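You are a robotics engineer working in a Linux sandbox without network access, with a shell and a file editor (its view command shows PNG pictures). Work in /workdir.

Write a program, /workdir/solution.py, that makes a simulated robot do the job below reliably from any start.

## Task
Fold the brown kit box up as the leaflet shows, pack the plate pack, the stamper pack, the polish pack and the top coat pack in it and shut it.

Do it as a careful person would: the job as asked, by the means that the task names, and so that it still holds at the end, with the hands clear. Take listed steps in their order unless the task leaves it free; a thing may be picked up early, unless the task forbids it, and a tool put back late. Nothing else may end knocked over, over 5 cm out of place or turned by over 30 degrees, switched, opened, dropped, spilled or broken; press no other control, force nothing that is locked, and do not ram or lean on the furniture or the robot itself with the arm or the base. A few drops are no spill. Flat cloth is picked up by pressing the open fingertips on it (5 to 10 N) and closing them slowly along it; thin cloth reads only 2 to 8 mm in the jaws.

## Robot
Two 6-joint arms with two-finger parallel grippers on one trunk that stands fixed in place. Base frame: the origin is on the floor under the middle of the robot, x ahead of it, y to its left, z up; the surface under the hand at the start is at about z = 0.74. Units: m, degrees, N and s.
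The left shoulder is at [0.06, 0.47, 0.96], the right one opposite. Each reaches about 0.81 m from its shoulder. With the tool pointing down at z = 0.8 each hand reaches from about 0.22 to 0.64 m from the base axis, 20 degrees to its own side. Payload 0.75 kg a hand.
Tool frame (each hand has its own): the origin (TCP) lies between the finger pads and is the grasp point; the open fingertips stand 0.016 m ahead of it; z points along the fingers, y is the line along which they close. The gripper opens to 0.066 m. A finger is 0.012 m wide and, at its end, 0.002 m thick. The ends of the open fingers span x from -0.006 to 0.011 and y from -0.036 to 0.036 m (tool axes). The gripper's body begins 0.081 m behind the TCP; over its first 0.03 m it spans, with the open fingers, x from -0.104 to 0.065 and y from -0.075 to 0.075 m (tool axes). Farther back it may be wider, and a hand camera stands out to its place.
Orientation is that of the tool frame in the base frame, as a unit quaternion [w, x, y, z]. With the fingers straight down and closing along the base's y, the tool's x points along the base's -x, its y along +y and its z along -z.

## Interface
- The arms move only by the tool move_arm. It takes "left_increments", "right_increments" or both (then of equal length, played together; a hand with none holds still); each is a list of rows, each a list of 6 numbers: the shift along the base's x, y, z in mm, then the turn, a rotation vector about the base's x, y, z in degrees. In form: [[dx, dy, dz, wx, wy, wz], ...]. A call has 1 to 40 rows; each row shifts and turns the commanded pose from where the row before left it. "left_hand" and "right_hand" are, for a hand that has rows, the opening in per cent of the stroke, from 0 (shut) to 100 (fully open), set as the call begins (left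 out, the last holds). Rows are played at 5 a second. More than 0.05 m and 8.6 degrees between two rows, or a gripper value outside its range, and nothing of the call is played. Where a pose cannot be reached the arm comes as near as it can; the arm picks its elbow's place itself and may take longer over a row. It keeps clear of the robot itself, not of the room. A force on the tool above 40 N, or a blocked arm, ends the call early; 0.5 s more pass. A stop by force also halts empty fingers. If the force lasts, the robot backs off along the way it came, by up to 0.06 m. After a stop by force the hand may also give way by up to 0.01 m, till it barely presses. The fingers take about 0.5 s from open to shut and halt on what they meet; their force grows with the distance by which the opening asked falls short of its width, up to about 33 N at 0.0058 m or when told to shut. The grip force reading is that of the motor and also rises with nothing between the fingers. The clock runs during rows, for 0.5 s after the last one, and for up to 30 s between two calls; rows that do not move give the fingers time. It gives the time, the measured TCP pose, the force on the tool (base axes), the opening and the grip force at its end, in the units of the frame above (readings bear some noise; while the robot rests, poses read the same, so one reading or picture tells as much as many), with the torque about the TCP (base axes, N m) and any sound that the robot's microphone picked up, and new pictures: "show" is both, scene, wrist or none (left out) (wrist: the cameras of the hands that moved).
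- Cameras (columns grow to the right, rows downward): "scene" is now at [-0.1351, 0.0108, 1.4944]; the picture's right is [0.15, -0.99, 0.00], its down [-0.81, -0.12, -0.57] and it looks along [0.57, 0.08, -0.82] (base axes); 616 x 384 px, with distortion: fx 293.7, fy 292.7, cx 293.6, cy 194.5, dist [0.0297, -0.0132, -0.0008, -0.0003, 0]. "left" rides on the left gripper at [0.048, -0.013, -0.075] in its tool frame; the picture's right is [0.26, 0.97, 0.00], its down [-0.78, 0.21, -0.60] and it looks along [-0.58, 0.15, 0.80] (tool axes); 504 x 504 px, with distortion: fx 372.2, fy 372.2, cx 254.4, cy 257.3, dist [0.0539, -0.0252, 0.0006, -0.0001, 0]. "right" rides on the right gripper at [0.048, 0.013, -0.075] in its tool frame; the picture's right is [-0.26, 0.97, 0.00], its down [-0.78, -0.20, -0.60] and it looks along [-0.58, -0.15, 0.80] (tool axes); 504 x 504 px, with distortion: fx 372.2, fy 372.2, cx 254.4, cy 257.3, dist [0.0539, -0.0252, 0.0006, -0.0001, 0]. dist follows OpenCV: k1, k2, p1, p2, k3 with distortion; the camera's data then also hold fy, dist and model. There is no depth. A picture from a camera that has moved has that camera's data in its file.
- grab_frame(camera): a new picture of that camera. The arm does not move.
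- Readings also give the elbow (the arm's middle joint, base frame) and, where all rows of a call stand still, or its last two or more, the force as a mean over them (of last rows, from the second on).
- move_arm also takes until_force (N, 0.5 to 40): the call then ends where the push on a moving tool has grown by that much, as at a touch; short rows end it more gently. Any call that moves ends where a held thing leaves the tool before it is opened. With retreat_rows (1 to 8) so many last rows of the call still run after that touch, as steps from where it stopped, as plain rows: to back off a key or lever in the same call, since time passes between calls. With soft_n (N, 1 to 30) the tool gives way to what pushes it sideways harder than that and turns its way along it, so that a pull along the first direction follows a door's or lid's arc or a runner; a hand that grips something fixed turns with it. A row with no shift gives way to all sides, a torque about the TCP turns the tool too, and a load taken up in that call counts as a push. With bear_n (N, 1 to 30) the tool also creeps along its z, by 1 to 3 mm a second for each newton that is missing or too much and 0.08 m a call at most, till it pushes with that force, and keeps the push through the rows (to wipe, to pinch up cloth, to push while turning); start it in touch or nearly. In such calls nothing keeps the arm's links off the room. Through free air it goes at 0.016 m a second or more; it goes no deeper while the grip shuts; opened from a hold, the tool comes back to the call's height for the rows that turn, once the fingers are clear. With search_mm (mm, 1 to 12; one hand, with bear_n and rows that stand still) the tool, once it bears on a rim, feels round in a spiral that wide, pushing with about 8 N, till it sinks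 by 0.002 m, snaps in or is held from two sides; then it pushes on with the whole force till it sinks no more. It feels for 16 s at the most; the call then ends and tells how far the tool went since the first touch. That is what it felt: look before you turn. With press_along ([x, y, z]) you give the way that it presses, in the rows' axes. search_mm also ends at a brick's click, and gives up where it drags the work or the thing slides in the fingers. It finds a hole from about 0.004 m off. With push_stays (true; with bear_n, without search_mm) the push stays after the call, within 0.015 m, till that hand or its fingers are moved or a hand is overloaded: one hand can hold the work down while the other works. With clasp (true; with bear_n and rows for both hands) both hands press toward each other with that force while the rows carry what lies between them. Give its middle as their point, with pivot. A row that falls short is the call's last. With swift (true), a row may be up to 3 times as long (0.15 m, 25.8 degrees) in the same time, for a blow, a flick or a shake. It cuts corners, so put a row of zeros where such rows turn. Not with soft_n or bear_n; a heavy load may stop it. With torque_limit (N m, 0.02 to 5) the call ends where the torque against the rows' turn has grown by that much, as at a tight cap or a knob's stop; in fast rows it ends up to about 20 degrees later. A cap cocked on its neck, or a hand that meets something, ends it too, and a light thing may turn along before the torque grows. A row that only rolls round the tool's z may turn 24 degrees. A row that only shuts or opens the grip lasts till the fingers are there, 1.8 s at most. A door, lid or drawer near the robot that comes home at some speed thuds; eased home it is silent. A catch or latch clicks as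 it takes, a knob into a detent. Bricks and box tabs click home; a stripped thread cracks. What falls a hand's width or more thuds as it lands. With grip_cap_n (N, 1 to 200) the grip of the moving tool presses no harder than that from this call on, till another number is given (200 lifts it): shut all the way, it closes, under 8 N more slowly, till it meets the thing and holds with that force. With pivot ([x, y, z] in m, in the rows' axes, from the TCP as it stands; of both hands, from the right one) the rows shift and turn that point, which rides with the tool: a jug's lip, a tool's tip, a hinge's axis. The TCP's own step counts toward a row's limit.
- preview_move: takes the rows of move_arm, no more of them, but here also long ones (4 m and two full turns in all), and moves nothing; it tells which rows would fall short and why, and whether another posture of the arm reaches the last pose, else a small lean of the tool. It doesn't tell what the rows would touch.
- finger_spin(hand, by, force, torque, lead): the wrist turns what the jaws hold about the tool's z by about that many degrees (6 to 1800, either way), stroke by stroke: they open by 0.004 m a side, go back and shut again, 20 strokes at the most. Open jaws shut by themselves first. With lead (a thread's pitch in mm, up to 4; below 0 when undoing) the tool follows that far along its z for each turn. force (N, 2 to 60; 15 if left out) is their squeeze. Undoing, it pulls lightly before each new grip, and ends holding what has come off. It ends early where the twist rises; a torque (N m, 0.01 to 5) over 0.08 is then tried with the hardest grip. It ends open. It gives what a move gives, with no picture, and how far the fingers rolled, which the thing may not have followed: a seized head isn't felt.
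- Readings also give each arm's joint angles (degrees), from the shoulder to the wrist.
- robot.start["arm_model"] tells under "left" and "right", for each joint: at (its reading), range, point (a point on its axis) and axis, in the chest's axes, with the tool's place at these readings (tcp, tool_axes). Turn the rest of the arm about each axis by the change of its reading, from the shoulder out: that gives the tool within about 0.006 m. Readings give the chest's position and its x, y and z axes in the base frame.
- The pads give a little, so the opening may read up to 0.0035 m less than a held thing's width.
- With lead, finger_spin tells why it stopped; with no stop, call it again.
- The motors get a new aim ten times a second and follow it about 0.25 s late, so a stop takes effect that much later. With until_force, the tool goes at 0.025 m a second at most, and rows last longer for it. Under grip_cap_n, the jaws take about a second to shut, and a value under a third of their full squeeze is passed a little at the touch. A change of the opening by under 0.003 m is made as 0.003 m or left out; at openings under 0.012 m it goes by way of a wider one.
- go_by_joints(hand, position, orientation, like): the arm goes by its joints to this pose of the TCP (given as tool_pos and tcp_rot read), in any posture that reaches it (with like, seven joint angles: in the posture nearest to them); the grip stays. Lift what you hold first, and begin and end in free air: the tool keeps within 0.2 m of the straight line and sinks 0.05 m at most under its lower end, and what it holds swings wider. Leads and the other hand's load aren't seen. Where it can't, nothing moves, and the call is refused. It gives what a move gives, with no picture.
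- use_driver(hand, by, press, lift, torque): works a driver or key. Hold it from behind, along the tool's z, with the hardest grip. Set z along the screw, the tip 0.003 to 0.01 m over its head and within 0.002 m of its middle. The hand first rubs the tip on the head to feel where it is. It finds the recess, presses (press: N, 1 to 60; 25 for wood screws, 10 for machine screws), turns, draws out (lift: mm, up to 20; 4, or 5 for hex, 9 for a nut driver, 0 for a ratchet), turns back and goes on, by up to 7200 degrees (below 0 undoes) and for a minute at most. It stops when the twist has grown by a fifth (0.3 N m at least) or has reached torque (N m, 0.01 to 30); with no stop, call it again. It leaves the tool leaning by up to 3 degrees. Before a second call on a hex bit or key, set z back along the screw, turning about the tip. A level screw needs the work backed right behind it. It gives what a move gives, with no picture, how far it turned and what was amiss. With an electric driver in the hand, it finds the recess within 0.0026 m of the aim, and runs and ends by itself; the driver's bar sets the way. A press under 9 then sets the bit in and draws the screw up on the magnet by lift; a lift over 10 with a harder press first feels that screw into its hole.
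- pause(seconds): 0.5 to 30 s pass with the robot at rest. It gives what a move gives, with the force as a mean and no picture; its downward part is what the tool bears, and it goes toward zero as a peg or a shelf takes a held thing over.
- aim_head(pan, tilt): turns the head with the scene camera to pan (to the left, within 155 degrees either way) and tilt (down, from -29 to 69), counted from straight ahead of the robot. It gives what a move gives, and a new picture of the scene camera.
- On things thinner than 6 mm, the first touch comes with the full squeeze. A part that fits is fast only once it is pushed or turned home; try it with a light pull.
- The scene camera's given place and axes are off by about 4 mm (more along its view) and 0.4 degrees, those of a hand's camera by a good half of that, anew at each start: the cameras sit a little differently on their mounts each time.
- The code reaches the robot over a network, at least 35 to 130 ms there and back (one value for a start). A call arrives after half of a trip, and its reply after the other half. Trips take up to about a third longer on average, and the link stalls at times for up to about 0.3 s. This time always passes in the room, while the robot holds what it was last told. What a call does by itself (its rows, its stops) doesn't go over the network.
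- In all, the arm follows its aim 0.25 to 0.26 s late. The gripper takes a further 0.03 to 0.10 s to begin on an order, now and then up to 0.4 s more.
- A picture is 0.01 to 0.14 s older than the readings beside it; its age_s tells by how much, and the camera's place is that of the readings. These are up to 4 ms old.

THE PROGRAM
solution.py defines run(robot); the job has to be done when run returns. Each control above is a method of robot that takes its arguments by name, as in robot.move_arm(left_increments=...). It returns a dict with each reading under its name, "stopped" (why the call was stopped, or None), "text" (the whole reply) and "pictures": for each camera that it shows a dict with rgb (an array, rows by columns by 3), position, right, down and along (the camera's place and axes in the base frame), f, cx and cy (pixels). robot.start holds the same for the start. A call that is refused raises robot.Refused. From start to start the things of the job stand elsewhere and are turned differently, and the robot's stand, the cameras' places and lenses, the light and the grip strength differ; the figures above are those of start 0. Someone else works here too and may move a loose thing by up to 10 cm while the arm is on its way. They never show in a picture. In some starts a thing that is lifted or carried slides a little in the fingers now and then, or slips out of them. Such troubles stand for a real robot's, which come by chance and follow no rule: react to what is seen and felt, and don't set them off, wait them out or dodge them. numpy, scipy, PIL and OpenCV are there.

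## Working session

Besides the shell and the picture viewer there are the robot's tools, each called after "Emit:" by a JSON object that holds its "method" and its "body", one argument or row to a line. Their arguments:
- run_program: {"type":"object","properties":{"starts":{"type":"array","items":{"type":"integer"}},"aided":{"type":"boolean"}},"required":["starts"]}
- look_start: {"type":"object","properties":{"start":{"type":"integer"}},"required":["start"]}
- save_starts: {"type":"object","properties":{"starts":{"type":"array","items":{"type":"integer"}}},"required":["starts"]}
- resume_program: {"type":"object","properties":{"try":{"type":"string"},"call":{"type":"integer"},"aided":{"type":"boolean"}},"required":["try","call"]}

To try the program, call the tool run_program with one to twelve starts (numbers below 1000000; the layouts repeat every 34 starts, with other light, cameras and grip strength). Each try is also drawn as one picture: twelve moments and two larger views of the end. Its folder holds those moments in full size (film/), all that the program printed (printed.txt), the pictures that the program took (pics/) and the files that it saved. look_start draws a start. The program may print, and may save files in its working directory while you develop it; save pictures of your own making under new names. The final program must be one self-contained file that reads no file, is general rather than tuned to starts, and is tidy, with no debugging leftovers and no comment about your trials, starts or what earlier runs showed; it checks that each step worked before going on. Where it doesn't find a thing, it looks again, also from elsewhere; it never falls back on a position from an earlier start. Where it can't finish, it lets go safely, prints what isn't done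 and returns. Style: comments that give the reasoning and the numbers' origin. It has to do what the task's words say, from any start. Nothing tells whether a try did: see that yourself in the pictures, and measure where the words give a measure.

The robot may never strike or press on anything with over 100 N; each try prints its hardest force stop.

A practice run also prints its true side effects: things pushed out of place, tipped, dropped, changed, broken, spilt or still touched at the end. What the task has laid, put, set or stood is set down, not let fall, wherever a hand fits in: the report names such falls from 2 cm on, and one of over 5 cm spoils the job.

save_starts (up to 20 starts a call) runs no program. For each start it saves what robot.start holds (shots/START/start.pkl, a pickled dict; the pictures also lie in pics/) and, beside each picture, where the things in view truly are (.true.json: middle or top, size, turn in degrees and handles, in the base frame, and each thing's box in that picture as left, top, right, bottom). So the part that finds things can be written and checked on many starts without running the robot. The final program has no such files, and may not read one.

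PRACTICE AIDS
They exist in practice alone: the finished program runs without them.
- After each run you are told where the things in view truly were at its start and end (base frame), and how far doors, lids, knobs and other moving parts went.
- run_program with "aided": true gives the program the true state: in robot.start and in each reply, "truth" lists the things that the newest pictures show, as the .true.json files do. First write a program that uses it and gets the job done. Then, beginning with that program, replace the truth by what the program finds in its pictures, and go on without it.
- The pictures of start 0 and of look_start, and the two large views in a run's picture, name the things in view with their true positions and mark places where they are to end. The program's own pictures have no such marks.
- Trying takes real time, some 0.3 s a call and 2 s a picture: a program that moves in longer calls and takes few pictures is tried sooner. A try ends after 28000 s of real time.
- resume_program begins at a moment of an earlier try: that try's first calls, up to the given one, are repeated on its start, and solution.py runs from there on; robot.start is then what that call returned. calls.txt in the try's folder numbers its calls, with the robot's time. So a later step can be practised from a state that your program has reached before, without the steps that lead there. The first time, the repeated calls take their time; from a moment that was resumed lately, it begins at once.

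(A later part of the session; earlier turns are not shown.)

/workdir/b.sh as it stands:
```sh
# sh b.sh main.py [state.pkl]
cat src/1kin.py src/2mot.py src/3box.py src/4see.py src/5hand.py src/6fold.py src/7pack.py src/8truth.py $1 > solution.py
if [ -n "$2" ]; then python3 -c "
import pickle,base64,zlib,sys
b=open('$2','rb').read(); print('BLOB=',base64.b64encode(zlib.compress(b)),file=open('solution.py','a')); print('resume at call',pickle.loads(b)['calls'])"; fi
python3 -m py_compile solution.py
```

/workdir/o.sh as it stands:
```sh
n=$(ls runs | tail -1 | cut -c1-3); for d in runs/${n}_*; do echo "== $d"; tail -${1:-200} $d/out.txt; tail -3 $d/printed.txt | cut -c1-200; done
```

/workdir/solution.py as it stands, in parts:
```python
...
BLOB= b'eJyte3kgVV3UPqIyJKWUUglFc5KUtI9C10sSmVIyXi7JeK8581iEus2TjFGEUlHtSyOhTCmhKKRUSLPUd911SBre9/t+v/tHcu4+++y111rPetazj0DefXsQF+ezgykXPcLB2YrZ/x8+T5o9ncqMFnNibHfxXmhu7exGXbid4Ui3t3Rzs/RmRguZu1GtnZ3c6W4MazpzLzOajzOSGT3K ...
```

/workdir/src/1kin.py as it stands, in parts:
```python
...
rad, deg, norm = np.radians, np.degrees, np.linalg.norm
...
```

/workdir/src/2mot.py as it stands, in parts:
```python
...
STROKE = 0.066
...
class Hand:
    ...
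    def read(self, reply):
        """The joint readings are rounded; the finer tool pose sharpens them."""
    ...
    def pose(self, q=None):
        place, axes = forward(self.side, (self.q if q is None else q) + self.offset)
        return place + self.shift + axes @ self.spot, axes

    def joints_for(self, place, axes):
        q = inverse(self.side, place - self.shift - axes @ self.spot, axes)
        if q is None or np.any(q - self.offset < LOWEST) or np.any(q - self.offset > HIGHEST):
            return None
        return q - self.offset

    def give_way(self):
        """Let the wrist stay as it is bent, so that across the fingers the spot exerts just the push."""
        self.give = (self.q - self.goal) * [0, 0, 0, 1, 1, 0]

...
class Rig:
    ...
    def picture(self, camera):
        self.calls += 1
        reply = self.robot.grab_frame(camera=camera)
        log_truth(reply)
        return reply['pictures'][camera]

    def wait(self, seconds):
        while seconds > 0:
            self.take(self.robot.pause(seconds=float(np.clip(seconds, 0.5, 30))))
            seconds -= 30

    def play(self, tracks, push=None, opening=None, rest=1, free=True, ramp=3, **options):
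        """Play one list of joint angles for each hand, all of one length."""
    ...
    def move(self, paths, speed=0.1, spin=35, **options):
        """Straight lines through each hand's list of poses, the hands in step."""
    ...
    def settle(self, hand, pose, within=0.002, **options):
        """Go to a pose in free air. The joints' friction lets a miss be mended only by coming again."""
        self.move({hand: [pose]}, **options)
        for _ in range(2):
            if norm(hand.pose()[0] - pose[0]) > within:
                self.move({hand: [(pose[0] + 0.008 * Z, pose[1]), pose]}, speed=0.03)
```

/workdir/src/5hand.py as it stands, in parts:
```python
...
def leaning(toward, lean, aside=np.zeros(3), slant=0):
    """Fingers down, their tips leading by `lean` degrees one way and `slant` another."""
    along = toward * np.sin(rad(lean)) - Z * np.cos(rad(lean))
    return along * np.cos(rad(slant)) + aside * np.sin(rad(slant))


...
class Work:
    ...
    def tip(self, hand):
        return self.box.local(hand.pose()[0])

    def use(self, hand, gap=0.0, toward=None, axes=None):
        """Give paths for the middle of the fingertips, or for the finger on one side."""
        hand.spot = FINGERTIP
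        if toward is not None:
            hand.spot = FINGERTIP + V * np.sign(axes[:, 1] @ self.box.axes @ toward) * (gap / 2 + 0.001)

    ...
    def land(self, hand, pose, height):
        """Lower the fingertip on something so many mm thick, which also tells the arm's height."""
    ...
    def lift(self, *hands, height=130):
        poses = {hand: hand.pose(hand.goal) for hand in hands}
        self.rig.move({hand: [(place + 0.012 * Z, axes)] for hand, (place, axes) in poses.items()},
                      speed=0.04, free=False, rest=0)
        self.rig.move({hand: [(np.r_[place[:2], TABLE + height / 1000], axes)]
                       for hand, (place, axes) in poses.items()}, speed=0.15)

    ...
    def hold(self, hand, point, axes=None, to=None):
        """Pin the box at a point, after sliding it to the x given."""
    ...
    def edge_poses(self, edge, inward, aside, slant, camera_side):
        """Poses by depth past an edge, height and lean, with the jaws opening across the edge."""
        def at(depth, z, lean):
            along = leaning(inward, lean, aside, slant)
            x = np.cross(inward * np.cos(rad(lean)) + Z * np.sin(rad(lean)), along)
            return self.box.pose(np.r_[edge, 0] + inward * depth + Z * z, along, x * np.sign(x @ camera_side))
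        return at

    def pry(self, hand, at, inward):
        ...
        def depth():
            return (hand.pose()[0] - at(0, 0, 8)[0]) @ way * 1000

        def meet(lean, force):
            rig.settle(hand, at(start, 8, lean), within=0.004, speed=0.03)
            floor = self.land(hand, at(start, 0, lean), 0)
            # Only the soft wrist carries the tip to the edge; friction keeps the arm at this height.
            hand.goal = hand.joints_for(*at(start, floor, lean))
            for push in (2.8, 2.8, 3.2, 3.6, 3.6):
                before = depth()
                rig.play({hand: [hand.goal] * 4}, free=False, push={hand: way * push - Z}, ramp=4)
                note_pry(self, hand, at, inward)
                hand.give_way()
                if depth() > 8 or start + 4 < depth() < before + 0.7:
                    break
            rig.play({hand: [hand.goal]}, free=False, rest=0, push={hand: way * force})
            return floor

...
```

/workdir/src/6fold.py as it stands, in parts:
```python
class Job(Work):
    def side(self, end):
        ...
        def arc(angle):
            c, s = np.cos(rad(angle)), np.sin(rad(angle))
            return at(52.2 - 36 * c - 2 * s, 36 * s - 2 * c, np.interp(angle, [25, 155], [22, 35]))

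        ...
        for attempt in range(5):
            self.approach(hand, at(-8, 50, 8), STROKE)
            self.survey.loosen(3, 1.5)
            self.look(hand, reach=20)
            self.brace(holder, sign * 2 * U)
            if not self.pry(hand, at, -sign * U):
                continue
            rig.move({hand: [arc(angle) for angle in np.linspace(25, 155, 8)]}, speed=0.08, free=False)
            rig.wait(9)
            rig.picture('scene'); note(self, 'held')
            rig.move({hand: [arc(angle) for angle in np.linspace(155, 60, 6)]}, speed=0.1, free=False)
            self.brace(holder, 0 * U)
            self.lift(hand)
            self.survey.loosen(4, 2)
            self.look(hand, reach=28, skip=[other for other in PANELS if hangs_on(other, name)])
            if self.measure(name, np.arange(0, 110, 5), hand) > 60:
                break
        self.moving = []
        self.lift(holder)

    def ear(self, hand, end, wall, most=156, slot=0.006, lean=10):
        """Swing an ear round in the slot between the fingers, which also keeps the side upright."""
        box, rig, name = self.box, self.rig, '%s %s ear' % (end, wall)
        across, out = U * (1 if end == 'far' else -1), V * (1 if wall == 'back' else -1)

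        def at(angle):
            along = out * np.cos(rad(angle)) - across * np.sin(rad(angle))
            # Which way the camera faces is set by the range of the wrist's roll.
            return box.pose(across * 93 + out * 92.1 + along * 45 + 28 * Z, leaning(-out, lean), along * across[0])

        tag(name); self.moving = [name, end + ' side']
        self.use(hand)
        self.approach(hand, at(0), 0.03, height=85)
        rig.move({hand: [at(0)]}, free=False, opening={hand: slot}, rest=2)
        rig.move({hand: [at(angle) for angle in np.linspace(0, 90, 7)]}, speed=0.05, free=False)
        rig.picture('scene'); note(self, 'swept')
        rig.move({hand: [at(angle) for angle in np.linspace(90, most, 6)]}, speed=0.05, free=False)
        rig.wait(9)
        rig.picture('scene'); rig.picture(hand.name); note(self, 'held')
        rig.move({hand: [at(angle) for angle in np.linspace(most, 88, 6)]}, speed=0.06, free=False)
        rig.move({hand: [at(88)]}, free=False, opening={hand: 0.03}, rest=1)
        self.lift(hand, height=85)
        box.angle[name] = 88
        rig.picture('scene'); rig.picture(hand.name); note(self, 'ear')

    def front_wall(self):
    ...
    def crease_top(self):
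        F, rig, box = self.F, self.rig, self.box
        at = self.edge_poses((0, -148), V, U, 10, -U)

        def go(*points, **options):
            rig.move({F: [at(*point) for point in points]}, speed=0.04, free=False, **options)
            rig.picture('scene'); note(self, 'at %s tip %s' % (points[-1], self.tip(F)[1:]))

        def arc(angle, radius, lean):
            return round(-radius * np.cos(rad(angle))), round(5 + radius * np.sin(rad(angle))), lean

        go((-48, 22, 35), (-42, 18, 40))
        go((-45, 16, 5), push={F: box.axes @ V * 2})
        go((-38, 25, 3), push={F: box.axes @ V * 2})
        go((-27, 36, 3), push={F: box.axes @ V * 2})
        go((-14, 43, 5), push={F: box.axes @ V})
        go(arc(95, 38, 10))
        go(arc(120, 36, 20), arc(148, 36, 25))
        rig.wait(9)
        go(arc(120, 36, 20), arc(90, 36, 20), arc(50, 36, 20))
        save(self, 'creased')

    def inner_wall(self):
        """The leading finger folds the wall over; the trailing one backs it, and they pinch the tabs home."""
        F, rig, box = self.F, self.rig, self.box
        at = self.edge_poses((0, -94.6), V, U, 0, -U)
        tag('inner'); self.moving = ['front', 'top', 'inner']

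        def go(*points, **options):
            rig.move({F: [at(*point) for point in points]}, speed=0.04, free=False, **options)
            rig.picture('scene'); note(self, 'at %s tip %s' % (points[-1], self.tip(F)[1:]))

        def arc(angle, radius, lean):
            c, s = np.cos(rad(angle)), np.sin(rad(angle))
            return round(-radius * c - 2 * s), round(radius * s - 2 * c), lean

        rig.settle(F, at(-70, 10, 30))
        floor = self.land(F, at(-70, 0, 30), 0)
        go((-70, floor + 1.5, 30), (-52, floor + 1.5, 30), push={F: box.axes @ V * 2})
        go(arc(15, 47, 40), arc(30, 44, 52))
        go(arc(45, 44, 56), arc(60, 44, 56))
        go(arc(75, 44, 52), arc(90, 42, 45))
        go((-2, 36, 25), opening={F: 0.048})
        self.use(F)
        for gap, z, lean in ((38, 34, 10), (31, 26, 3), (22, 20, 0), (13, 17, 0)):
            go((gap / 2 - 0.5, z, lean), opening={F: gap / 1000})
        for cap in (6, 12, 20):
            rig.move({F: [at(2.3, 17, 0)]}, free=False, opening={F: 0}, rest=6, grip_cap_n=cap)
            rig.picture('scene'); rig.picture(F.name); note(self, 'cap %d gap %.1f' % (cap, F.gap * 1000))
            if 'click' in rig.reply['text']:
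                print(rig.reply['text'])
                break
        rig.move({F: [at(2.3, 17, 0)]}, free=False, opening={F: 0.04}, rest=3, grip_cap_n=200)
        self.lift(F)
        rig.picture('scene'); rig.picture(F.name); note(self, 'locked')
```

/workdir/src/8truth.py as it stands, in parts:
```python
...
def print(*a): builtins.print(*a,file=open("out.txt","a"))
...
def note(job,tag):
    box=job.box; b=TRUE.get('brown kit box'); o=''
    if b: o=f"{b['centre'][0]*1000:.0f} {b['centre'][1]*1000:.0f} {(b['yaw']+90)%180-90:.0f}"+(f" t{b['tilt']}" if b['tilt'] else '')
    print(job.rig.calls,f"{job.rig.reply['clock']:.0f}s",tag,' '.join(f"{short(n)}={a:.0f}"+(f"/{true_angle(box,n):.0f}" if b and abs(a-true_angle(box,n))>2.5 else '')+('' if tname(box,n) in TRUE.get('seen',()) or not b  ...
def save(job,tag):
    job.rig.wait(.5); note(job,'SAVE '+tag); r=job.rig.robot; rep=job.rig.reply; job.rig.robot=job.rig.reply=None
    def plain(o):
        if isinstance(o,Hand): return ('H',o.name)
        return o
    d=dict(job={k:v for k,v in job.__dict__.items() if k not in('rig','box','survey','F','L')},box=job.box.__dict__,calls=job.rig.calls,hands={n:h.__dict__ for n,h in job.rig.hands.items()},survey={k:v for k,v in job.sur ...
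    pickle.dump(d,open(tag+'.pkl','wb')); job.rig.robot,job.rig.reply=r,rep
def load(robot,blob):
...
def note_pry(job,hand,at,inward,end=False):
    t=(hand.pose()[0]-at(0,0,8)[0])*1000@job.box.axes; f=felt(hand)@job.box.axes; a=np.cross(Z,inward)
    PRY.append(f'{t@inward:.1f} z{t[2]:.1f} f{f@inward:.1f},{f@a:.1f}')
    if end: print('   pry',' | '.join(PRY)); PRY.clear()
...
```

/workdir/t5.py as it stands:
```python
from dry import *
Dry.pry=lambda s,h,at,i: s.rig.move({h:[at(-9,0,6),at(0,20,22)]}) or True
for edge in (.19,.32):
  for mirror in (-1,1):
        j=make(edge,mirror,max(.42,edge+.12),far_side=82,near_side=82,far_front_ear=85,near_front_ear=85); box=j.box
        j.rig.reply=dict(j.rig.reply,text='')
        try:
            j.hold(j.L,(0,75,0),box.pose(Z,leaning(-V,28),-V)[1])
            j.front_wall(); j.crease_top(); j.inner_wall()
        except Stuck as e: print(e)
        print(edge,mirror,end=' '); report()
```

Emit:
{"method": "resume_program", "body": {
  "try": "runs/040_start16",
  "call": 207,
  "aided": true
}}

```text
start 16: the program ran to its end; ended at 431 s after 50 calls; force stops 0; side effects: kit box is still touched; picture: runs/044_start16/film.png
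truly, at the start (base frame, m): brown kit box middle [0.387, 0.099, 0.741], turned 175.0 degrees; plate pack middle [0.609, -0.363, 0.749], turned -63.0 degrees; brown kit box inside top [0.387, 0.098, 0.742], turned 175.0 degrees; stamper pack middle [0.349, -0.435, 0.753], turned 3.0 degrees; polish pack middle [0.396, 0.381, 0.753], turned 74.0 degrees; top coat pack middle [0.642, 0.427, 0.753], turned -33.0 degrees; brown kit box lid middle [0.366, -0.138, 0.741], turned to 0.0 degrees (shut 90.0, open 0.0); brown kit box left lid wing middle [0.474, -0.151, 0.741], turned to 0.0 degrees (shut 90.0, open 0.0); brown kit box lid flap middle [0.356, -0.25, 0.741], turned to 0.0 degrees (shut 90.0, open 0.0); brown kit box right lid wing middle [0.258, -0.132, 0.741], turned to 0.0 degrees (shut 90.0, open 0.0); brown kit box back wall middle [0.376, -0.021, 0.741], turned to -0.0 degrees (shut 90.0, open 0.0); brown kit box front wall middle [0.398, 0.219, 0.741], turned to -0.0 degrees (shut 90.0, open 0.0); brown kit box wall top middle [0.4, 0.248, 0.741], turned to -0.0 degrees (shut 90.0, open 0.0); brown kit box left back ear middle [0.493, -0.031, 0.741], turned to 0.0 degrees (shut 90.0, open 0.0); brown kit box right front ear middle [0.282, 0.23, 0.741], turned to -0.0 degrees (shut 90.0, open 0.0); brown kit box inner wall middle [0.403, 0.275, 0.741], turned to -0.0 degrees (shut 90.0, open 0.0)
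truly, at the end (base frame, m): brown kit box middle [0.4, 0.099, 0.741], turned -178.0 degrees; plate pack middle [0.609, -0.363, 0.749], turned -63.0 degrees; brown kit box inside top [0.4, 0.098, 0.742], turned -178.0 degrees; stamper pack middle [0.349, -0.435, 0.753], turned 3.0 degrees; polish pack middle [0.396, 0.381, 0.753], turned 74.0 degrees; top coat pack middle [0.642, 0.427, 0.753], turned -33.0 degrees; brown kit box back wall middle [0.404, -0.021, 0.741], turned to 0.0 degrees (shut 90.0, open 0.0); brown kit box left side middle [0.494, 0.102, 0.767], turned to 84.4 degrees (shut 90.0, open 0.0); brown kit box left front ear middle [0.491, 0.223, 0.767], turned to -0.6 degrees (shut 90.0, open 0.0); brown kit box right back ear middle [0.31, -0.023, 0.767], turned to -0.4 degrees (shut 90.0, open 0.0); brown kit box right side middle [0.307, 0.097, 0.767], turned to 84.0 degrees (shut 90.0, open 0.0); brown kit box front wall middle [0.397, 0.22, 0.741], turned to 0.0 degrees (shut 90.0, open 0.0); brown kit box wall top middle [0.396, 0.248, 0.741], turned to -0.1 degrees (shut 90.0, open 0.0); brown kit box lid middle [0.407, -0.138, 0.741], turned to -0.0 degrees (shut 90.0, open 0.0); brown kit box inner wall middle [0.395, 0.276, 0.741], turned to 0.1 degrees (shut 90.0, open 0.0); brown kit box left lid wing middle [0.515, -0.139, 0.741], turned to 0.1 degrees (shut 90.0, open 0.0)
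truly, parts that move: brown kit box lid turns from 90 (shut) to 0 (open) degrees: 0 at the start, 0 to 0 on the way, -0 at the end; brown kit box left lid wing turns from 90 (shut) to 0 (open) degrees: 0 at the start, 0 to 0.1 on the way, 0.1 at the end; brown kit box lid flap turns from 90 (shut) to 0 (open) degrees: 0 at the start, 0 to 0 on the way, 0 at the end; brown kit box right lid wing turns from 90 (shut) to 0 (open) degrees: 0 at the start, 0 to 0.1 on the way, 0.1 at the end; brown kit box back wall turns from 90 (shut) to 0 (open) degrees: -0 at the start, -0 to -0 on the way, 0 at the end; brown kit box front wall turns from 90 (shut) to 0 (open) degrees: -0 at the start, -0 to 0.1 on the way, 0 at the end; brown kit box wall top turns from 90 (shut) to 0 (open) degrees: -0 at the start, -0.1 to -0 on the way, -0.1 at the end; brown kit box left back ear turns from 90 (shut) to 0 (open) degrees: 0 at the start, 0 to 0 on the way, 0 at the end
```

```bash
cd /workdir && sh o.sh
```

```text
== runs/044_start16
224 331s pressed 155 3 tip [ 67.2 -42.8  23.9] fs=87/137 ns=84 | 416 103 -0 / 401 102 1
226 341s held  | 416 103 -0 / 401 101 1
228 343s rest 
230 353s rest fs=87
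233 357s pressed 165 3 tip [ 66.7 -43.1  23.6] fs=87/137
235 366s held  | 416 103 -0 / 401 100 1
237 368s rest 
239 379s rest fs=87
242 382s pressed 165 7 tip [ 65.9 -44.   23.1] fs=87/138 ffe=0
244 392s held 
246 394s rest fs=87
248 405s rest 
251 408s pressed 170 12 tip [ 65.2 -43.1  21.5] fs=87/141 ffe=0/-6
253 418s held 
255 420s rest fs=87 ffe=0 | 416 103 -0 / 400 99 2
257 431s rest 
```

```bash
cd /workdir
python3 - <<'E'
s=open('src/6fold.py').read()
s=s.replace("most=156","most=124").replace('''        rig.picture('scene'); note(self, 'swept')
''','').replace('''        rig.wait(9)
        rig.picture('scene'); rig.picture(hand.name); note(self, 'held')
        rig.move({hand: [at(angle) for angle in np.linspace(most, 88, 6)]}, speed=0.06, free=False)
        rig.move({hand: [at(88)]}, free=False, opening={hand: 0.03}, rest=1)''','''        rig.wait(hold)
        rig.picture('scene'); note(self, 'held')
        rig.move({hand: [at(angle) for angle in np.linspace(most, 0.55 * most, 6)]}, speed=0.06, free=False)
        rig.move({hand: [at(0.55 * most)]}, free=False, opening={hand: 0.03}, rest=1)''').replace("slot=0.006,","hold=0, slot=0.006,").replace("box.angle[name] = 88","box.angle[name] = 0.53 * most")
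a=s.index("        go((-48, 22, 35)"); b=s.index("        save(self, 'creased')")
s=s[:a]+'''        go((-48, 22, 35), (-42, 18, 40))
        go((-45, 16, 5), (-38, 25, 3), (-27, 36, 3), (-14, 43, 5), push={F: box.axes @ V * 2})
        go(arc(95, 38, 10), arc(120, 36, 20), arc(146, 36, 25))
        rig.wait(9)
        go(arc(120, 36, 20), arc(90, 36, 20), arc(50, 36, 20))
'''+s[b:]
a=s.index("        go((-70, floor + 1.5, 30)"); b=s.index("        for cap in")
s=s[:a]+'''        ahead = {F: box.axes @ V * 2}
        go((-70, floor + 1.5, 30), (-54, floor + 1.5, 30), push=ahead)
        go(arc(12, 44, 42), arc(25, 34, 52), push=ahead)
        go(arc(45, 30, 56), arc(60, 30, 56), push=ahead)
        go(arc(75, 30, 52), push=ahead)
        go(arc(90, 30, 45), push=ahead)
        go((-2, 30, 33), opening={F: 0.052}, push=ahead)
        go((-2, 30, 22), push=ahead)
        self.use(F)
        for gap, z, lean in ((42, 32, 10), (33, 26, 3), (22, 20, 0), (13, 17, 0)):
            go((gap / 2 - 0.5, z, lean), opening={F: gap / 1000}, push=ahead)
'''+s[b:]
s=s.replace("note(self, 'at %s tip %s' % (points[-1], self.tip(F)[1:]))","note(self, 'at %s tip %s' % (np.array(points[-1]), self.tip(F)[1:]))")
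open('src/6fold.py','w').write(s)
E
python3 t5.py
cat > src/9b.py <<'E'
def run(robot):
    job=load(robot,BLOB); rig=job.rig; F,L=job.F,job.L; box=job.box
    box.angle['near side']=84
    job.lift(L)
    job.hold(L,(0,75,0),box.pose(Z,leaning(-V,28),-V)[1])
    job.ear(F,'far','front'); job.ear(F,'near','front'); save(job,'ears')
    job.front_wall(); job.crease_top(); job.inner_wall(); save(job,'locked')
E
sh b.sh src/9b.py runs/040_start16/sides.pkl
```

```text
0.19 -1 
0.19 1 
0.32 -1 
0.32 1 
resume at call 207
```

Emit:
{"method": "resume_program", "body": {
  "try": "runs/040_start16",
  "call": 207,
  "aided": true
}}

```text
start 16: the program ran to its end; ended at 451 s after 117 calls; force stops 0; side effects: kit box is still touched; picture: runs/045_start16/film.png
truly, at the start (base frame, m): brown kit box middle [0.387, 0.099, 0.741], turned 175.0 degrees; plate pack middle [0.609, -0.363, 0.749], turned -63.0 degrees; brown kit box inside top [0.387, 0.098, 0.742], turned 175.0 degrees; stamper pack middle [0.349, -0.435, 0.753], turned 3.0 degrees; polish pack middle [0.396, 0.381, 0.753], turned 74.0 degrees; top coat pack middle [0.642, 0.427, 0.753], turned -33.0 degrees; brown kit box lid middle [0.366, -0.138, 0.741], turned to 0.0 degrees (shut 90.0, open 0.0); brown kit box left lid wing middle [0.474, -0.151, 0.741], turned to 0.0 degrees (shut 90.0, open 0.0); brown kit box lid flap middle [0.356, -0.25, 0.741], turned to 0.0 degrees (shut 90.0, open 0.0); brown kit box right lid wing middle [0.258, -0.132, 0.741], turned to 0.0 degrees (shut 90.0, open 0.0); brown kit box back wall middle [0.376, -0.021, 0.741], turned to -0.0 degrees (shut 90.0, open 0.0); brown kit box front wall middle [0.398, 0.219, 0.741], turned to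 -0.0 degrees (shut 90.0, open 0.0); brown kit box wall top middle [0.4, 0.248, 0.741], turned to -0.0 degrees (shut 90.0, open 0.0); brown kit box left back ear middle [0.493, -0.031, 0.741], turned to 0.0 degrees (shut 90.0, open 0.0); brown kit box right front ear middle [0.282, 0.23, 0.741], turned to -0.0 degrees (shut 90.0, open 0.0); brown kit box inner wall middle [0.403, 0.275, 0.741], turned to -0.0 degrees (shut 90.0, open 0.0)
truly, at the end (base frame, m): brown kit box middle [0.406, 0.095, 0.741], turned 179.0 degrees; plate pack middle [0.609, -0.363, 0.749], turned -63.0 degrees; brown kit box inside top [0.406, 0.094, 0.742], turned 179.0 degrees; stamper pack middle [0.349, -0.435, 0.753], turned 3.0 degrees; polish pack middle [0.396, 0.381, 0.753], turned 74.0 degrees; top coat pack middle [0.642, 0.427, 0.753], turned -33.0 degrees; brown kit box back wall middle [0.403, -0.025, 0.741], turned to 0.0 degrees (shut 90.0, open 0.0); brown kit box right back ear middle [0.309, -0.022, 0.767], turned to -0.4 degrees (shut 90.0, open 0.0); brown kit box left side middle [0.501, 0.093, 0.767], turned to 81.8 degrees (shut 90.0, open 0.0); brown kit box right side middle [0.312, 0.098, 0.767], turned to 83.5 degrees (shut 90.0, open 0.0); brown kit box inner wall middle [0.41, 0.247, 0.771], turned to 3.9 degrees (shut 90.0, open 0.0); brown kit box right front ear middle [0.34, 0.204, 0.769], turned to 59.5 degrees (shut 90.0, open 0.0); brown kit box left front ear middle [0.478, 0.2, 0.77], turned to 62.1 degrees (shut 90.0, open 0.0); brown kit box front wall middle [0.409, 0.216, 0.741], turned to -0.0 degrees (shut 90.0, open 0.0); brown kit box wall top middle [0.41, 0.243, 0.743], turned to 77.4 degrees (shut 90.0, open 0.0); brown kit box lid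 middle [0.4, -0.142, 0.741], turned to -0.0 degrees (shut 90.0, open 0.0)
truly, parts that move: brown kit box lid turns from 90 (shut) to 0 (open) degrees: 0 at the start, 0 to 0 on the way, -0 at the end; brown kit box left lid wing turns from 90 (shut) to 0 (open) degrees: 0 at the start, 0 to 0.1 on the way, 0.1 at the end; brown kit box lid flap turns from 90 (shut) to 0 (open) degrees: 0 at the start, 0 to 0 on the way, 0 at the end; brown kit box right lid wing turns from 90 (shut) to 0 (open) degrees: 0 at the start, 0 to 0.1 on the way, 0.1 at the end; brown kit box back wall turns from 90 (shut) to 0 (open) degrees: -0 at the start, -0 to -0 on the way, 0 at the end; brown kit box front wall turns from 90 (shut) to 0 (open) degrees: -0 at the start, -0 to 11.5 on the way, -0 at the end; brown kit box wall top turns from 90 (shut) to 0 (open) degrees: -0 at the start, -0.1 to 134 on the way, 77.4 at the end; brown kit box left back ear turns from 90 (shut) to 0 (open) degrees: 0 at the start, 0 to 0 on the way, 0 at the end
```

```bash
cd /workdir && sh o.sh
```

```text
== runs/045_start16
223 332s held fs=87/82 ffe=0/121 ns=84 | 416 103 -0 / 402 102 0
229 338s ear ffe=66/62
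237 354s held nfe=0/116 | 416 103 -0 / 402 101 0
243 361s ear nfe=66/60 | 416 103 -0 / 402 100 0
244 362s SAVE ears 
   pry -9.8 z0.9 f3.7,-1.1 | -8.7 z0.9 f2.0,0.0 | -7.6 z1.2 f2.4,-0.2 | -6.2 z1.0 f2.7,-0.4 | -4.6 z1.0 f2.8,-0.4 | 1.2 z3.7 f2.1,-0.5 | -9.4 z1.0 f2.3,-0.7 | -9.6 z1.0 f0.2,-0.1 | -9.4 z1.2 f2.0,-0.2 | -8.6 z1.2 f1.6,0.6 | -6.4 z1.2 f1.0,-0.6 | 4.5 z22.4 f2.1,-0.2
273 398s pried front=0/6 top=0/7 inner=0/7 | 415 102 0 / 402 99 0
274 399s SAVE pried 
276 401s at [-42  18  40] tip [-193.8   15.3] front=0/8 top=0/4 inner=0/4
278 404s at [-14  43   5] tip [-157.    43.8] front=0/12 top=0/45 inner=0/16
280 407s at [30 25 25] tip [-121.2   23.9] front=0 top=0/125 inner=0/13 ffe=66/80 nfe=66/80
283 420s at [-23  33  20] tip [-171.4   33. ] top=0/74 inner=0/4 ffe=66/62 nfe=66/60
284 421s SAVE creased 
289 427s at [-54.    1.5  30. ] tip [-144.9    1.8] 
291 428s at [-32  13  52] tip [-134.8   11.4] front=0/3 top=0/124 inner=0/7 ffe=66/77 nfe=66/77 | 415 102 0 / 406 95 -2
293 430s at [-17  25  56] tip [-104.5   29.1] top=0/133 inner=0/9 ffe=66/85 nfe=66/85
295 431s at [-10  28  52] tip [-97.3  32.5] front=0/4
297 432s at [-2 30 45] tip [-86.9  34.8] front=0 top=0/127 ffe=66/78 nfe=66/78
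299 434s at [-2 30 33] tip [-85.7  33.5] top=0/77 inner=0/4 ffe=66/62 nfe=66/60
301 435s at [-2 30 22] tip [-85.3  31.7] 
303 436s at [20.5 32.  10. ] tip [-62.4  34.6] 
305 437s at [16. 26.  3.] tip [-67.1  28.4]  | 415 102 0 / 406 95 -1
307 438s at [10.5 20.   0. ] tip [-71.6  22.1] 
309 440s at [ 6. 17.  0.] tip [-77.6  18.4] 
312 442s cap 6 gap 0.0 
315 444s cap 12 gap 0.0 
318 446s cap 20 gap 0.0 
323 450s locked 
324 451s SAVE locked 
```

```bash
cd /workdir && python3 - <<'E'
s=open('src/5hand.py').read()
a=s.index("        def meet(lean, force):")
s=s[:a]+'''        def raise_edge(lean, force, height):
            rig.settle(hand, at(start, 8, lean), within=0.004, speed=0.03)
            floor = self.land(hand, at(start, 0, lean), 0)
            # Only the soft wrist carries the tip to the edge, at the latest as the table lets go of it.
            hand.goal = hand.joints_for(*at(start, floor, lean))
            for _ in range(2):
                rig.play({hand: [hand.goal] * 3}, free=False, push={hand: way * 2.8})
                hand.give_way()
            note_pry(self, hand, at, inward)
            for z in np.arange(floor - 2, floor + 16):
                rig.move({hand: [at(start, z, lean)]}, free=False, rest=0, push={hand: way * force})
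                hand.give_way()
                if self.tip(hand)[2] > floor + height or depth() > 8:
                    break
            note_pry(self, hand, at, inward)
            return z

        start = -9
        z = raise_edge(6, 2, 1.8)
        if depth() < 8:
            # Sinking while it lets go, the pad would wipe the edge flat again.
            rig.move({hand: [at(start, z + 1.5, 6)]}, speed=0.003, free=False, push={hand: -0.5 * way})
            z = raise_edge(12, 2.5, 0.4)
        if depth() < 8:
            # Friction creeps, so this lift is made in one go.
            rig.move({hand: [at(start + up * up / 104, z + up, lean) for up, lean in ((6, 17), (13, 19), (19, 20))]},
                     speed=0.03, free=False, push={hand: hand.push})
        note_pry(self, hand, at, inward, True)
        return depth() < 12 and self.tip(hand)[2] > 12
'''
open('src/5hand.py','w').write(s)
s=open('src/6fold.py').read()
a=s.index("        rig.settle(F, at(-70, 10, 30))"); b=s.index("        go((-2, 30, 33)")
s=s[:a]+'''        def on_inner(front, top, gap):
            """The fingertips halfway down the inner wall, along it."""
            crease, slope = arc(front, 53, 0), rad(front + top)
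            return crease[0] - 27 * np.cos(slope), crease[1] + 27 * np.sin(slope) + 2, 90 - front - top

        self.use(F)
        go(on_inner(0, 78, 0))
        go(on_inner(0, 78, 0), opening={F: 0}, rest=4, grip_cap_n=8)
        go(*[on_inner(front, 78 - 0.3 * front, 0) for front in (15, 30, 45, 60)], rest=5)
        go(on_inner(45, 70, 0), on_inner(32, 76, 0))
        go(on_inner(32, 76, 0), opening={F: STROKE}, rest=2, grip_cap_n=200)
        self.use(F, STROKE, -V, at(0, 0, 0)[1])
        ahead = {F: box.axes @ V * 1.5}
        go((-72, 35, 15), (-60, 12, 45), arc(24, 38, 55))
        go(arc(45, 38, 62), arc(68, 38, 64), push=ahead)
        go(arc(78, 34, 54), push=ahead)
        ahead = {F: box.axes @ V * 2}
        go(arc(90, 30, 45), push=ahead)
'''+s[b:]
s=s.replace("        go(arc(120, 36, 20), arc(90, 36, 20), arc(50, 36, 20))\n        save(self, 'creased')","        go(arc(120, 36, 20), arc(90, 36, 20), arc(60, 36, 20))\n        save(self, 'creased')")
open('src/6fold.py','w').write(s)
E
python3 t5.py
cat > src/9b.py <<'E'
def run(robot):
    job=load(robot,BLOB); rig=job.rig; F,L=job.F,job.L; box=job.box
    job.front_wall(); job.crease_top(); job.inner_wall(); save(job,'locked')
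E
sh b.sh src/9b.py runs/045_start16/ears.pkl
```

```text
0.19 -1 
0.19 1 
0.32 -1 
0.32 1 
resume at call 244
```

Emit:
{"method": "resume_program", "body": {
  "try": "runs/045_start16",
  "call": 244,
  "aided": true
}}

```text
start 16: the program ran to its end; ended at 454 s after 82 calls; force stops 0; side effects: kit box is still touched; picture: runs/046_start16/film.png
truly, at the start (base frame, m): brown kit box middle [0.387, 0.099, 0.741], turned 175.0 degrees; plate pack middle [0.609, -0.363, 0.749], turned -63.0 degrees; brown kit box inside top [0.387, 0.098, 0.742], turned 175.0 degrees; stamper pack middle [0.349, -0.435, 0.753], turned 3.0 degrees; polish pack middle [0.396, 0.381, 0.753], turned 74.0 degrees; top coat pack middle [0.642, 0.427, 0.753], turned -33.0 degrees; brown kit box lid middle [0.366, -0.138, 0.741], turned to 0.0 degrees (shut 90.0, open 0.0); brown kit box left lid wing middle [0.474, -0.151, 0.741], turned to 0.0 degrees (shut 90.0, open 0.0); brown kit box lid flap middle [0.356, -0.25, 0.741], turned to 0.0 degrees (shut 90.0, open 0.0); brown kit box right lid wing middle [0.258, -0.132, 0.741], turned to 0.0 degrees (shut 90.0, open 0.0); brown kit box back wall middle [0.376, -0.021, 0.741], turned to -0.0 degrees (shut 90.0, open 0.0); brown kit box front wall middle [0.398, 0.219, 0.741], turned to -0.0 degrees (shut 90.0, open 0.0); brown kit box wall top middle [0.4, 0.248, 0.741], turned to -0.0 degrees (shut 90.0, open 0.0); brown kit box left back ear middle [0.493, -0.031, 0.741], turned to 0.0 degrees (shut 90.0, open 0.0); brown kit box right front ear middle [0.282, 0.23, 0.741], turned to -0.0 degrees (shut 90.0, open 0.0); brown kit box inner wall middle [0.403, 0.275, 0.741], turned to -0.0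 degrees (shut 90.0, open 0.0)
truly, at the end (base frame, m): brown kit box middle [0.402, 0.098, 0.741], turned -180.0 degrees; plate pack middle [0.609, -0.363, 0.749], turned -63.0 degrees; brown kit box inside top [0.402, 0.097, 0.742], turned -180.0 degrees; stamper pack middle [0.349, -0.435, 0.753], turned 3.0 degrees; polish pack middle [0.396, 0.381, 0.753], turned 74.0 degrees; top coat pack middle [0.642, 0.427, 0.753], turned -33.0 degrees; brown kit box back wall middle [0.403, -0.023, 0.741], turned to 0.0 degrees (shut 90.0, open 0.0); brown kit box inner wall middle [0.402, 0.198, 0.807], turned to 1.5 degrees (shut 90.0, open 0.0); brown kit box wall top middle [0.402, 0.218, 0.787], turned to 76.0 degrees (shut 90.0, open 0.0); brown kit box right back ear middle [0.31, -0.023, 0.767], turned to -0.4 degrees (shut 90.0, open 0.0); brown kit box left side middle [0.496, 0.099, 0.767], turned to 84.8 degrees (shut 90.0, open 0.0); brown kit box front wall middle [0.402, 0.206, 0.763], turned to 58.8 degrees (shut 90.0, open 0.0); brown kit box right side middle [0.309, 0.097, 0.767], turned to 84.6 degrees (shut 90.0, open 0.0); brown kit box left front ear middle [0.466, 0.191, 0.769], turned to 89.1 degrees (shut 90.0, open 0.0); brown kit box right front ear middle [0.338, 0.19, 0.769], turned to 89.0 degrees (shut 90.0, open 0.0); brown kit box lid middle [0.404, -0.14, 0.741], turned to -0.0 degrees (shut 90.0, open 0.0)
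truly, parts that move: brown kit box lid turns from 90 (shut) to 0 (open) degrees: 0 at the start, 0 to 0 on the way, -0 at the end; brown kit box left lid wing turns from 90 (shut) to 0 (open) degrees: 0 at the start, 0 to 0.1 on the way, 0.1 at the end; brown kit box lid flap turns from 90 (shut) to 0 (open) degrees: 0 at the start, 0 to 0 on the way, 0 at the end; brown kit box right lid wing turns from 90 (shut) to 0 (open) degrees: 0 at the start, 0 to 0.1 on the way, 0.1 at the end; brown kit box back wall turns from 90 (shut) to 0 (open) degrees: -0 at the start, -0 to 1.6 on the way, 0 at the end; brown kit box front wall turns from 90 (shut) to 0 (open) degrees: -0 at the start, -0 to 103.4 on the way, 58.8 at the end; brown kit box wall top turns from 90 (shut) to 0 (open) degrees: -0 at the start, -0.1 to 127.4 on the way, 76 at the end; brown kit box left back ear turns from 90 (shut) to 0 (open) degrees: 0 at the start, 0 to 0 on the way, 0 at the end
```

```bash
cd /workdir && sh o.sh
```

```text
== runs/046_start16
   pry -9.4 z0.8 f1.6,-0.6 | 1.0 z3.4 f1.0,-0.3 | -10.4 z1.1 f1.6,-0.3 | 2.0 z1.7 f0.4,0.1 | 6.5 z22.7 f1.8,-0.5
270 390s pried front=0/7 top=0/7 inner=0/7 fs=87/82 ffe=66/62 ns=84 nfe=66/60 | 415 102 0 / 402 99 0
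271 391s SAVE pried  | 415 102 0 / 403 99 0
273 392s at [-42  18  40] tip [-193.1   15.8] top=0/5 inner=0/4
275 396s at [-14  43   5] tip [-155.6   45. ] front=0/12 top=0/46 inner=0/16
277 399s at [30 25 25] tip [-120.2   24.2] front=0 top=0/126 inner=0/13 ffe=66/80 nfe=66/80
280 411s at [-18  36  20] tip [-165.3   36.7] top=0/75 inner=0/4 ffe=66/62 nfe=66/60 | 415 102 0 / 403 98 0
281 412s SAVE creased 
283 414s at [-58.6  26.4  12. ] tip [-151.3   27.2] 
285 419s at [-58.6  26.4  12. ] tip [-150.3   27. ] top=0/70
287 423s at [-14.5  70.4 -30. ] tip [-109.3   69.3] front=0/49 top=0/65 back=0 fs=87/71 ffe=66/72 ns=84/70 nfe=66/72 | 415 102 0 / 402 98 0 t2
289 425s at [-37.7  53.7 -18. ] tip [-128.4   54.1] front=0/32 top=0/67 back=0 ffe=66/62 nfe=66/59 | 415 102 0 / 402 99 1
291 427s at [-37.7  53.7 -18. ] tip [-131.    54.9] front=0/22
293 430s at [-36  14  55] tip [-131.5   13.9] front=0/25
295 432s at [-16  34  64] tip [-109.4   33.6] front=0/66 fs=87/68 ffe=66/81 ns=84/67 nfe=66/82
297 433s at [-9 33 54] tip [-100.3   36.5] front=0/79 top=0/60 ffe=66/94 nfe=66/95
299 434s at [-2 30 45] tip [-91.8  35.1] front=0/91 top=0/55 inner=0 fs=87/71 ffe=66/111 ns=84/71 nfe=66/111
301 436s at [-2 30 33] tip [-92.1  34.2] front=0/99 top=0/52 inner=0/8 fs=87/75 ffe=66/126 ns=84/75 nfe=66/126
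303 437s at [-2 30 22] tip [-90.4  36.4] front=0/102 inner=0/16 fs=87/78 ffe=66/140 ns=84/78 nfe=66/140 | 415 102 0 / 402 98 1
305 438s at [20.5 32.  10. ] tip [-59.9  53.7] ffe=66/142 nfe=66/142 | 415 102 0 / 402 98 0
307 439s at [16. 26.  3.] tip [-58.2  55.6] ffe=66/144 nfe=66/144
309 441s at [10.5 20.   0. ] tip [-57.7  55.1] top=0/56 fs=87/81 ffe=66/150 ns=84/81 nfe=66/150
311 442s at [ 6. 17.  0.] tip [-55.3  55.2] top=0/58 inner=0/14
314 444s cap 6 gap 0.0 top=0/64 inner=0/9
317 446s cap 12 gap 0.0 top=0/65
320 448s cap 20 gap 0.0 inner=0/8
325 452s locked front=0/59 top=0/76 inner=0 fs=87 ffe=66/89 ns=84 nfe=66/89
326 454s SAVE locked 
```

```bash
cd /workdir
python3 - <<'E'
s=open('src/6fold.py').read()
s=s.replace("most=124, hold=0","most=157, hold=9")
a=s.index("        go(arc(95, 38, 10)"); b=s.index("    def inner_wall")
s=s[:a]+'''        go(arc(97, 38, 10))
        rig.wait(5)
        go(arc(70, 36, 15), arc(48, 36, 35))
        save(self, 'creased')

'''+s[b:]
a=s.index("        self.use(F)\n        go(on_inner"); b=s.index("        go((-2, 30, 33)")
s=s[:a]+'''        self.use(F)
        go(on_inner(0, 52, 0))
        go(on_inner(0, 52, 0), opening={F: 0}, rest=4, grip_cap_n=8)
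        go(*[on_inner(front, 50, 0) for front in (15, 30, 45, 60)], rest=5)
        go(on_inner(45, 48, 0), on_inner(30, 48, 0))
        go(on_inner(30, 48, 0), opening={F: STROKE}, rest=2, grip_cap_n=200)
        self.use(F, STROKE, -V, at(0, 0, 0)[1])
        ahead = {F: box.axes @ V * 1.0}
        go((-75, 35, 35), (-62, 14, 50), arc(24, 43, 58))
        go(arc(45, 43, 65), arc(68, 43, 67), push=ahead)
        go(arc(82, 42, 66), push=ahead)
        self.use(F, 0.052, -V, at(0, 0, 0)[1])
        go(arc(82, 40, 64), push=ahead, opening={F: 0.052})
        save(self, 'raised')
        for force in (1, 2, 3, 4, 5, 2, 1):
            go(arc(90, 40, 64), push={F: box.axes @ V * force}, rest=3)

    def close_top(self):
'''+s[b:]
open('src/6fold.py','w').write(s)
E
python3 t5.py
cat > src/9b.py <<'E'
def run(robot):
    job=load(robot,BLOB); rig=job.rig; F,L=job.F,job.L; box=job.box
    job.front_wall(); job.crease_top(); job.inner_wall()
E
sh b.sh src/9b.py runs/041_start16/ears.pkl
```

```text
0.19 -1 
0.19 1 
0.32 -1 
0.32 1 
resume at call 250
```

Emit:
{"method": "resume_program", "body": {
  "try": "runs/041_start16",
  "call": 250,
  "aided": true
}}

```text
start 16: the program ran to its end; ended at 460 s after 68 calls; force stops 0; side effects: kit box is still touched; kit box front is still touched; picture: runs/047_start16/film.png
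truly, at the start (base frame, m): brown kit box middle [0.387, 0.099, 0.741], turned 175.0 degrees; plate pack middle [0.609, -0.363, 0.749], turned -63.0 degrees; brown kit box inside top [0.387, 0.098, 0.742], turned 175.0 degrees; stamper pack middle [0.349, -0.435, 0.753], turned 3.0 degrees; polish pack middle [0.396, 0.381, 0.753], turned 74.0 degrees; top coat pack middle [0.642, 0.427, 0.753], turned -33.0 degrees; brown kit box lid middle [0.366, -0.138, 0.741], turned to 0.0 degrees (shut 90.0, open 0.0); brown kit box left lid wing middle [0.474, -0.151, 0.741], turned to 0.0 degrees (shut 90.0, open 0.0); brown kit box lid flap middle [0.356, -0.25, 0.741], turned to 0.0 degrees (shut 90.0, open 0.0); brown kit box right lid wing middle [0.258, -0.132, 0.741], turned to 0.0 degrees (shut 90.0, open 0.0); brown kit box back wall middle [0.376, -0.021, 0.741], turned to -0.0 degrees (shut 90.0, open 0.0); brown kit box front wall middle [0.398, 0.219, 0.741], turned to -0.0 degrees (shut 90.0, open 0.0); brown kit box wall top middle [0.4, 0.248, 0.741], turned to -0.0 degrees (shut 90.0, open 0.0); brown kit box left back ear middle [0.493, -0.031, 0.741], turned to 0.0 degrees (shut 90.0, open 0.0); brown kit box right front ear middle [0.282, 0.23, 0.741], turned to -0.0 degrees (shut 90.0, open 0.0); brown kit box inner wall middle [0.403, 0.275, 0.741], turned to -0.0 degrees (shut 90.0, open 0.0)
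truly, at the end (base frame, m): brown kit box middle [0.404, 0.101, 0.741], turned 180.0 degrees; plate pack middle [0.609, -0.363, 0.749], turned -63.0 degrees; brown kit box inside top [0.404, 0.099, 0.742], turned 180.0 degrees; stamper pack middle [0.349, -0.435, 0.753], turned 3.0 degrees; polish pack middle [0.396, 0.381, 0.753], turned 74.0 degrees; top coat pack middle [0.642, 0.427, 0.753], turned -33.0 degrees; brown kit box wall top middle [0.405, 0.19, 0.795], turned to 36.5 degrees (shut 90.0, open 0.0); brown kit box inner wall middle [0.405, 0.17, 0.815], turned to 4.7 degrees (shut 90.0, open 0.0); brown kit box back wall middle [0.403, -0.02, 0.741], turned to 0.2 degrees (shut 90.0, open 0.0); brown kit box front wall middle [0.405, 0.193, 0.767], turned to 94.0 degrees (shut 90.0, open 0.0); brown kit box left front ear middle [0.477, 0.184, 0.774], turned to 105.8 degrees (shut 90.0, open 0.0); brown kit box right front ear middle [0.333, 0.185, 0.774], turned to 105.8 degrees (shut 90.0, open 0.0); brown kit box right back ear middle [0.305, -0.019, 0.765], turned to -0.4 degrees (shut 90.0, open 0.0); brown kit box left side middle [0.503, 0.1, 0.766], turned to 73.0 degrees (shut 90.0, open 0.0); brown kit box right side middle [0.306, 0.101, 0.766], turned to 73.0 degrees (shut 90.0, open 0.0); brown kit box lid middle [0.403, -0.137, 0.741], turned to -0.3 degrees (shut 90.0, open 0.0)
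truly, parts that move: brown kit box lid turns from 90 (shut) to 0 (open) degrees: 0 at the start, -0.3 to 0 on the way, -0.3 at the end; brown kit box left lid wing turns from 90 (shut) to 0 (open) degrees: 0 at the start, 0 to 0 on the way, 0 at the end; brown kit box lid flap turns from 90 (shut) to 0 (open) degrees: 0 at the start, 0 to 0 on the way, 0 at the end; brown kit box right lid wing turns from 90 (shut) to 0 (open) degrees: 0 at the start, 0 to 0 on the way, 0 at the end; brown kit box back wall turns from 90 (shut) to 0 (open) degrees: -0 at the start, -0 to 1.4 on the way, 0.2 at the end; brown kit box front wall turns from 90 (shut) to 0 (open) degrees: -0 at the start, -0 to 104.6 on the way, 94 at the end; brown kit box wall top turns from 90 (shut) to 0 (open) degrees: -0 at the start, -0.1 to 66.6 on the way, 36.5 at the end; brown kit box left back ear turns from 90 (shut) to 0 (open) degrees: 0 at the start, 0 to 0 on the way, 0 at the end
```

```bash
cd /workdir && sh o.sh
```

```text
== runs/047_start16
   pry 0.8 z1.2 f2.0,-0.3 | 1.1 z4.2 f2.2,-0.5 | -8.8 z1.0 f1.2,-0.2 | 1.7 z1.5 f0.5,0.3 | 6.8 z22.9 f0.2,0.6
274 410s pried front=0/7 top=0/8 inner=0/8 fs=87/83 ffe=88/84 ns=84 nfe=88/85 | 417 102 -1 / 405 100 -1
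275 411s SAVE pried 
277 413s at [-42  18  40] tip [-193.7   16.2] top=0/4 inner=0/4
279 416s at [-14  43   5] tip [-156.4   44.5] front=0/12 top=0/45 inner=0/16
281 418s at [ 5 43 10] tip [-142.2   45.4] top=0/66
284 425s at [-24  32  35] tip [-173.5   30.7] front=0 top=0/40 inner=0/6 | 417 102 -1 / 406 100 -1
285 426s SAVE creased 
287 428s at [-69.6  21.3  38. ] tip [-163.    21.2] top=0/37
289 434s at [-69.6  21.3  38. ] tip [-161.3   21.7] front=0 top=0/42 inner=0/10
291 438s at [-18.8  72.4 -20. ] tip [-113.1   72.3] front=0/51 top=0/48 | 417 102 -1 / 405 100 -1 t1
293 440s at [-52.6  53.4  12. ] tip [-143.5   54.3] front=0/29 top=0/40 inner=0/7 | 417 102 -1 / 404 101 0
295 441s at [-52.6  53.4  12. ] tip [-146.8   54.7] front=0/23 top=0/37 inner=0/5
297 444s at [-40  16  58] tip [-135.    15.9] 
299 446s at [-18  39  67] tip [-111.8   38.5] front=0/66 ffe=88/85
301 448s at [-8 41 66] tip [-101.2   42. ] front=0/80 ffe=88 nfe=88
303 449s at [-8 39 64] tip [-100.3   40. ] 
304 450s SAVE raised 
306 451s at [-2 40 64] tip [-95.6  40.6] front=0/88 ffe=88 nfe=88
308 453s at [-2 40 64] tip [-92.7  40.7] front=0/91 ffe=88/95 nfe=88/96
310 454s at [-2 40 64] tip [-91.7  40.5] front=0/93 ffe=88/109 nfe=88/110
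312 456s at [-2 40 64] tip [-87.   42.1] front=0/99 fs=87/78 ffe=88/128 ns=84/78 nfe=88/128
314 457s at [-2 40 64] tip [-81.8  43.5] front=0/105 fs=87/75 ffe=88/137 ns=84/75 nfe=88/137
316 459s at [-2 40 64] tip [-87.2  42.2] front=0/98 fs=87/73 ffe=88/118 ns=84/73 nfe=88/118
318 460s at [-2 40 64] tip [-90.4  41.4] front=0/94 ffe=88/106 nfe=88/106
```

```bash
cd /workdir
python3 - <<'E'
s=open('src/6fold.py').read()
a=s.index("        self.use(F, 0.052, -V"); 
s=s[:a]+'''        save(self, 'raised')

    def close_top(self):
        F, rig, box = self.F, self.rig, self.box
        at = self.edge_poses((0, -94.6), V, U, 0, -U)
        ahead = {F: box.axes @ V * 1.2}
        self.use(F)
        for angle in (32, 45, 55, 65, 77, 90, 102, 115, 130, 145, 160):
            radius = np.interp(angle, [45, 65, 90, 120], [46, 40, 35, 33])
            behind = np.array([-0.75, np.interp(angle, [90, 120, 150, 160], [40, 33, 24, 22])])
            across = np.array([radius * np.sin(rad(angle)) + 4 * (angle > 100), 53 + radius * np.cos(rad(angle))]) - behind
            rig.move({F: [at(*(behind + across / 2), deg(np.arctan2(across[1], across[0])))]}, speed=0.04, free=False,
                     opening={F: norm(across) / 1000}, push=ahead)
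            rig.picture('scene'); note(self, 'to %d tip %s %.1f' % (angle, self.tip(F)[1:] - behind - across / 2, F.gap * 1000 - norm(across)))
        for cap in (6, 12, 20):
            rig.move({F: [at(2.3, 20, 0)]}, free=False, opening={F: 0}, rest=6, grip_cap_n=cap)
            said = rig.reply['text']
            rig.picture('scene'); rig.picture(F.name); note(self, 'cap %d gap %.1f' % (cap, F.gap * 1000))
            if 'click' in said:
                print(said)
                break
        rig.move({F: [at(2.3, 20, 0)]}, free=False, opening={F: 0.04}, rest=3, grip_cap_n=200)
        self.lift(F)
        rig.picture('scene'); rig.picture(F.name); note(self, 'locked')
'''
open('src/6fold.py','w').write(s)
E
cat > src/9b.py <<'E'
def run(robot):
    job=load(robot,BLOB); rig=job.rig; F,L=job.F,job.L; box=job.box
    job.close_top(); save(job,'locked')
E
sh b.sh src/9b.py runs/047_start16/raised.pkl
```

```text
resume at call 304
```

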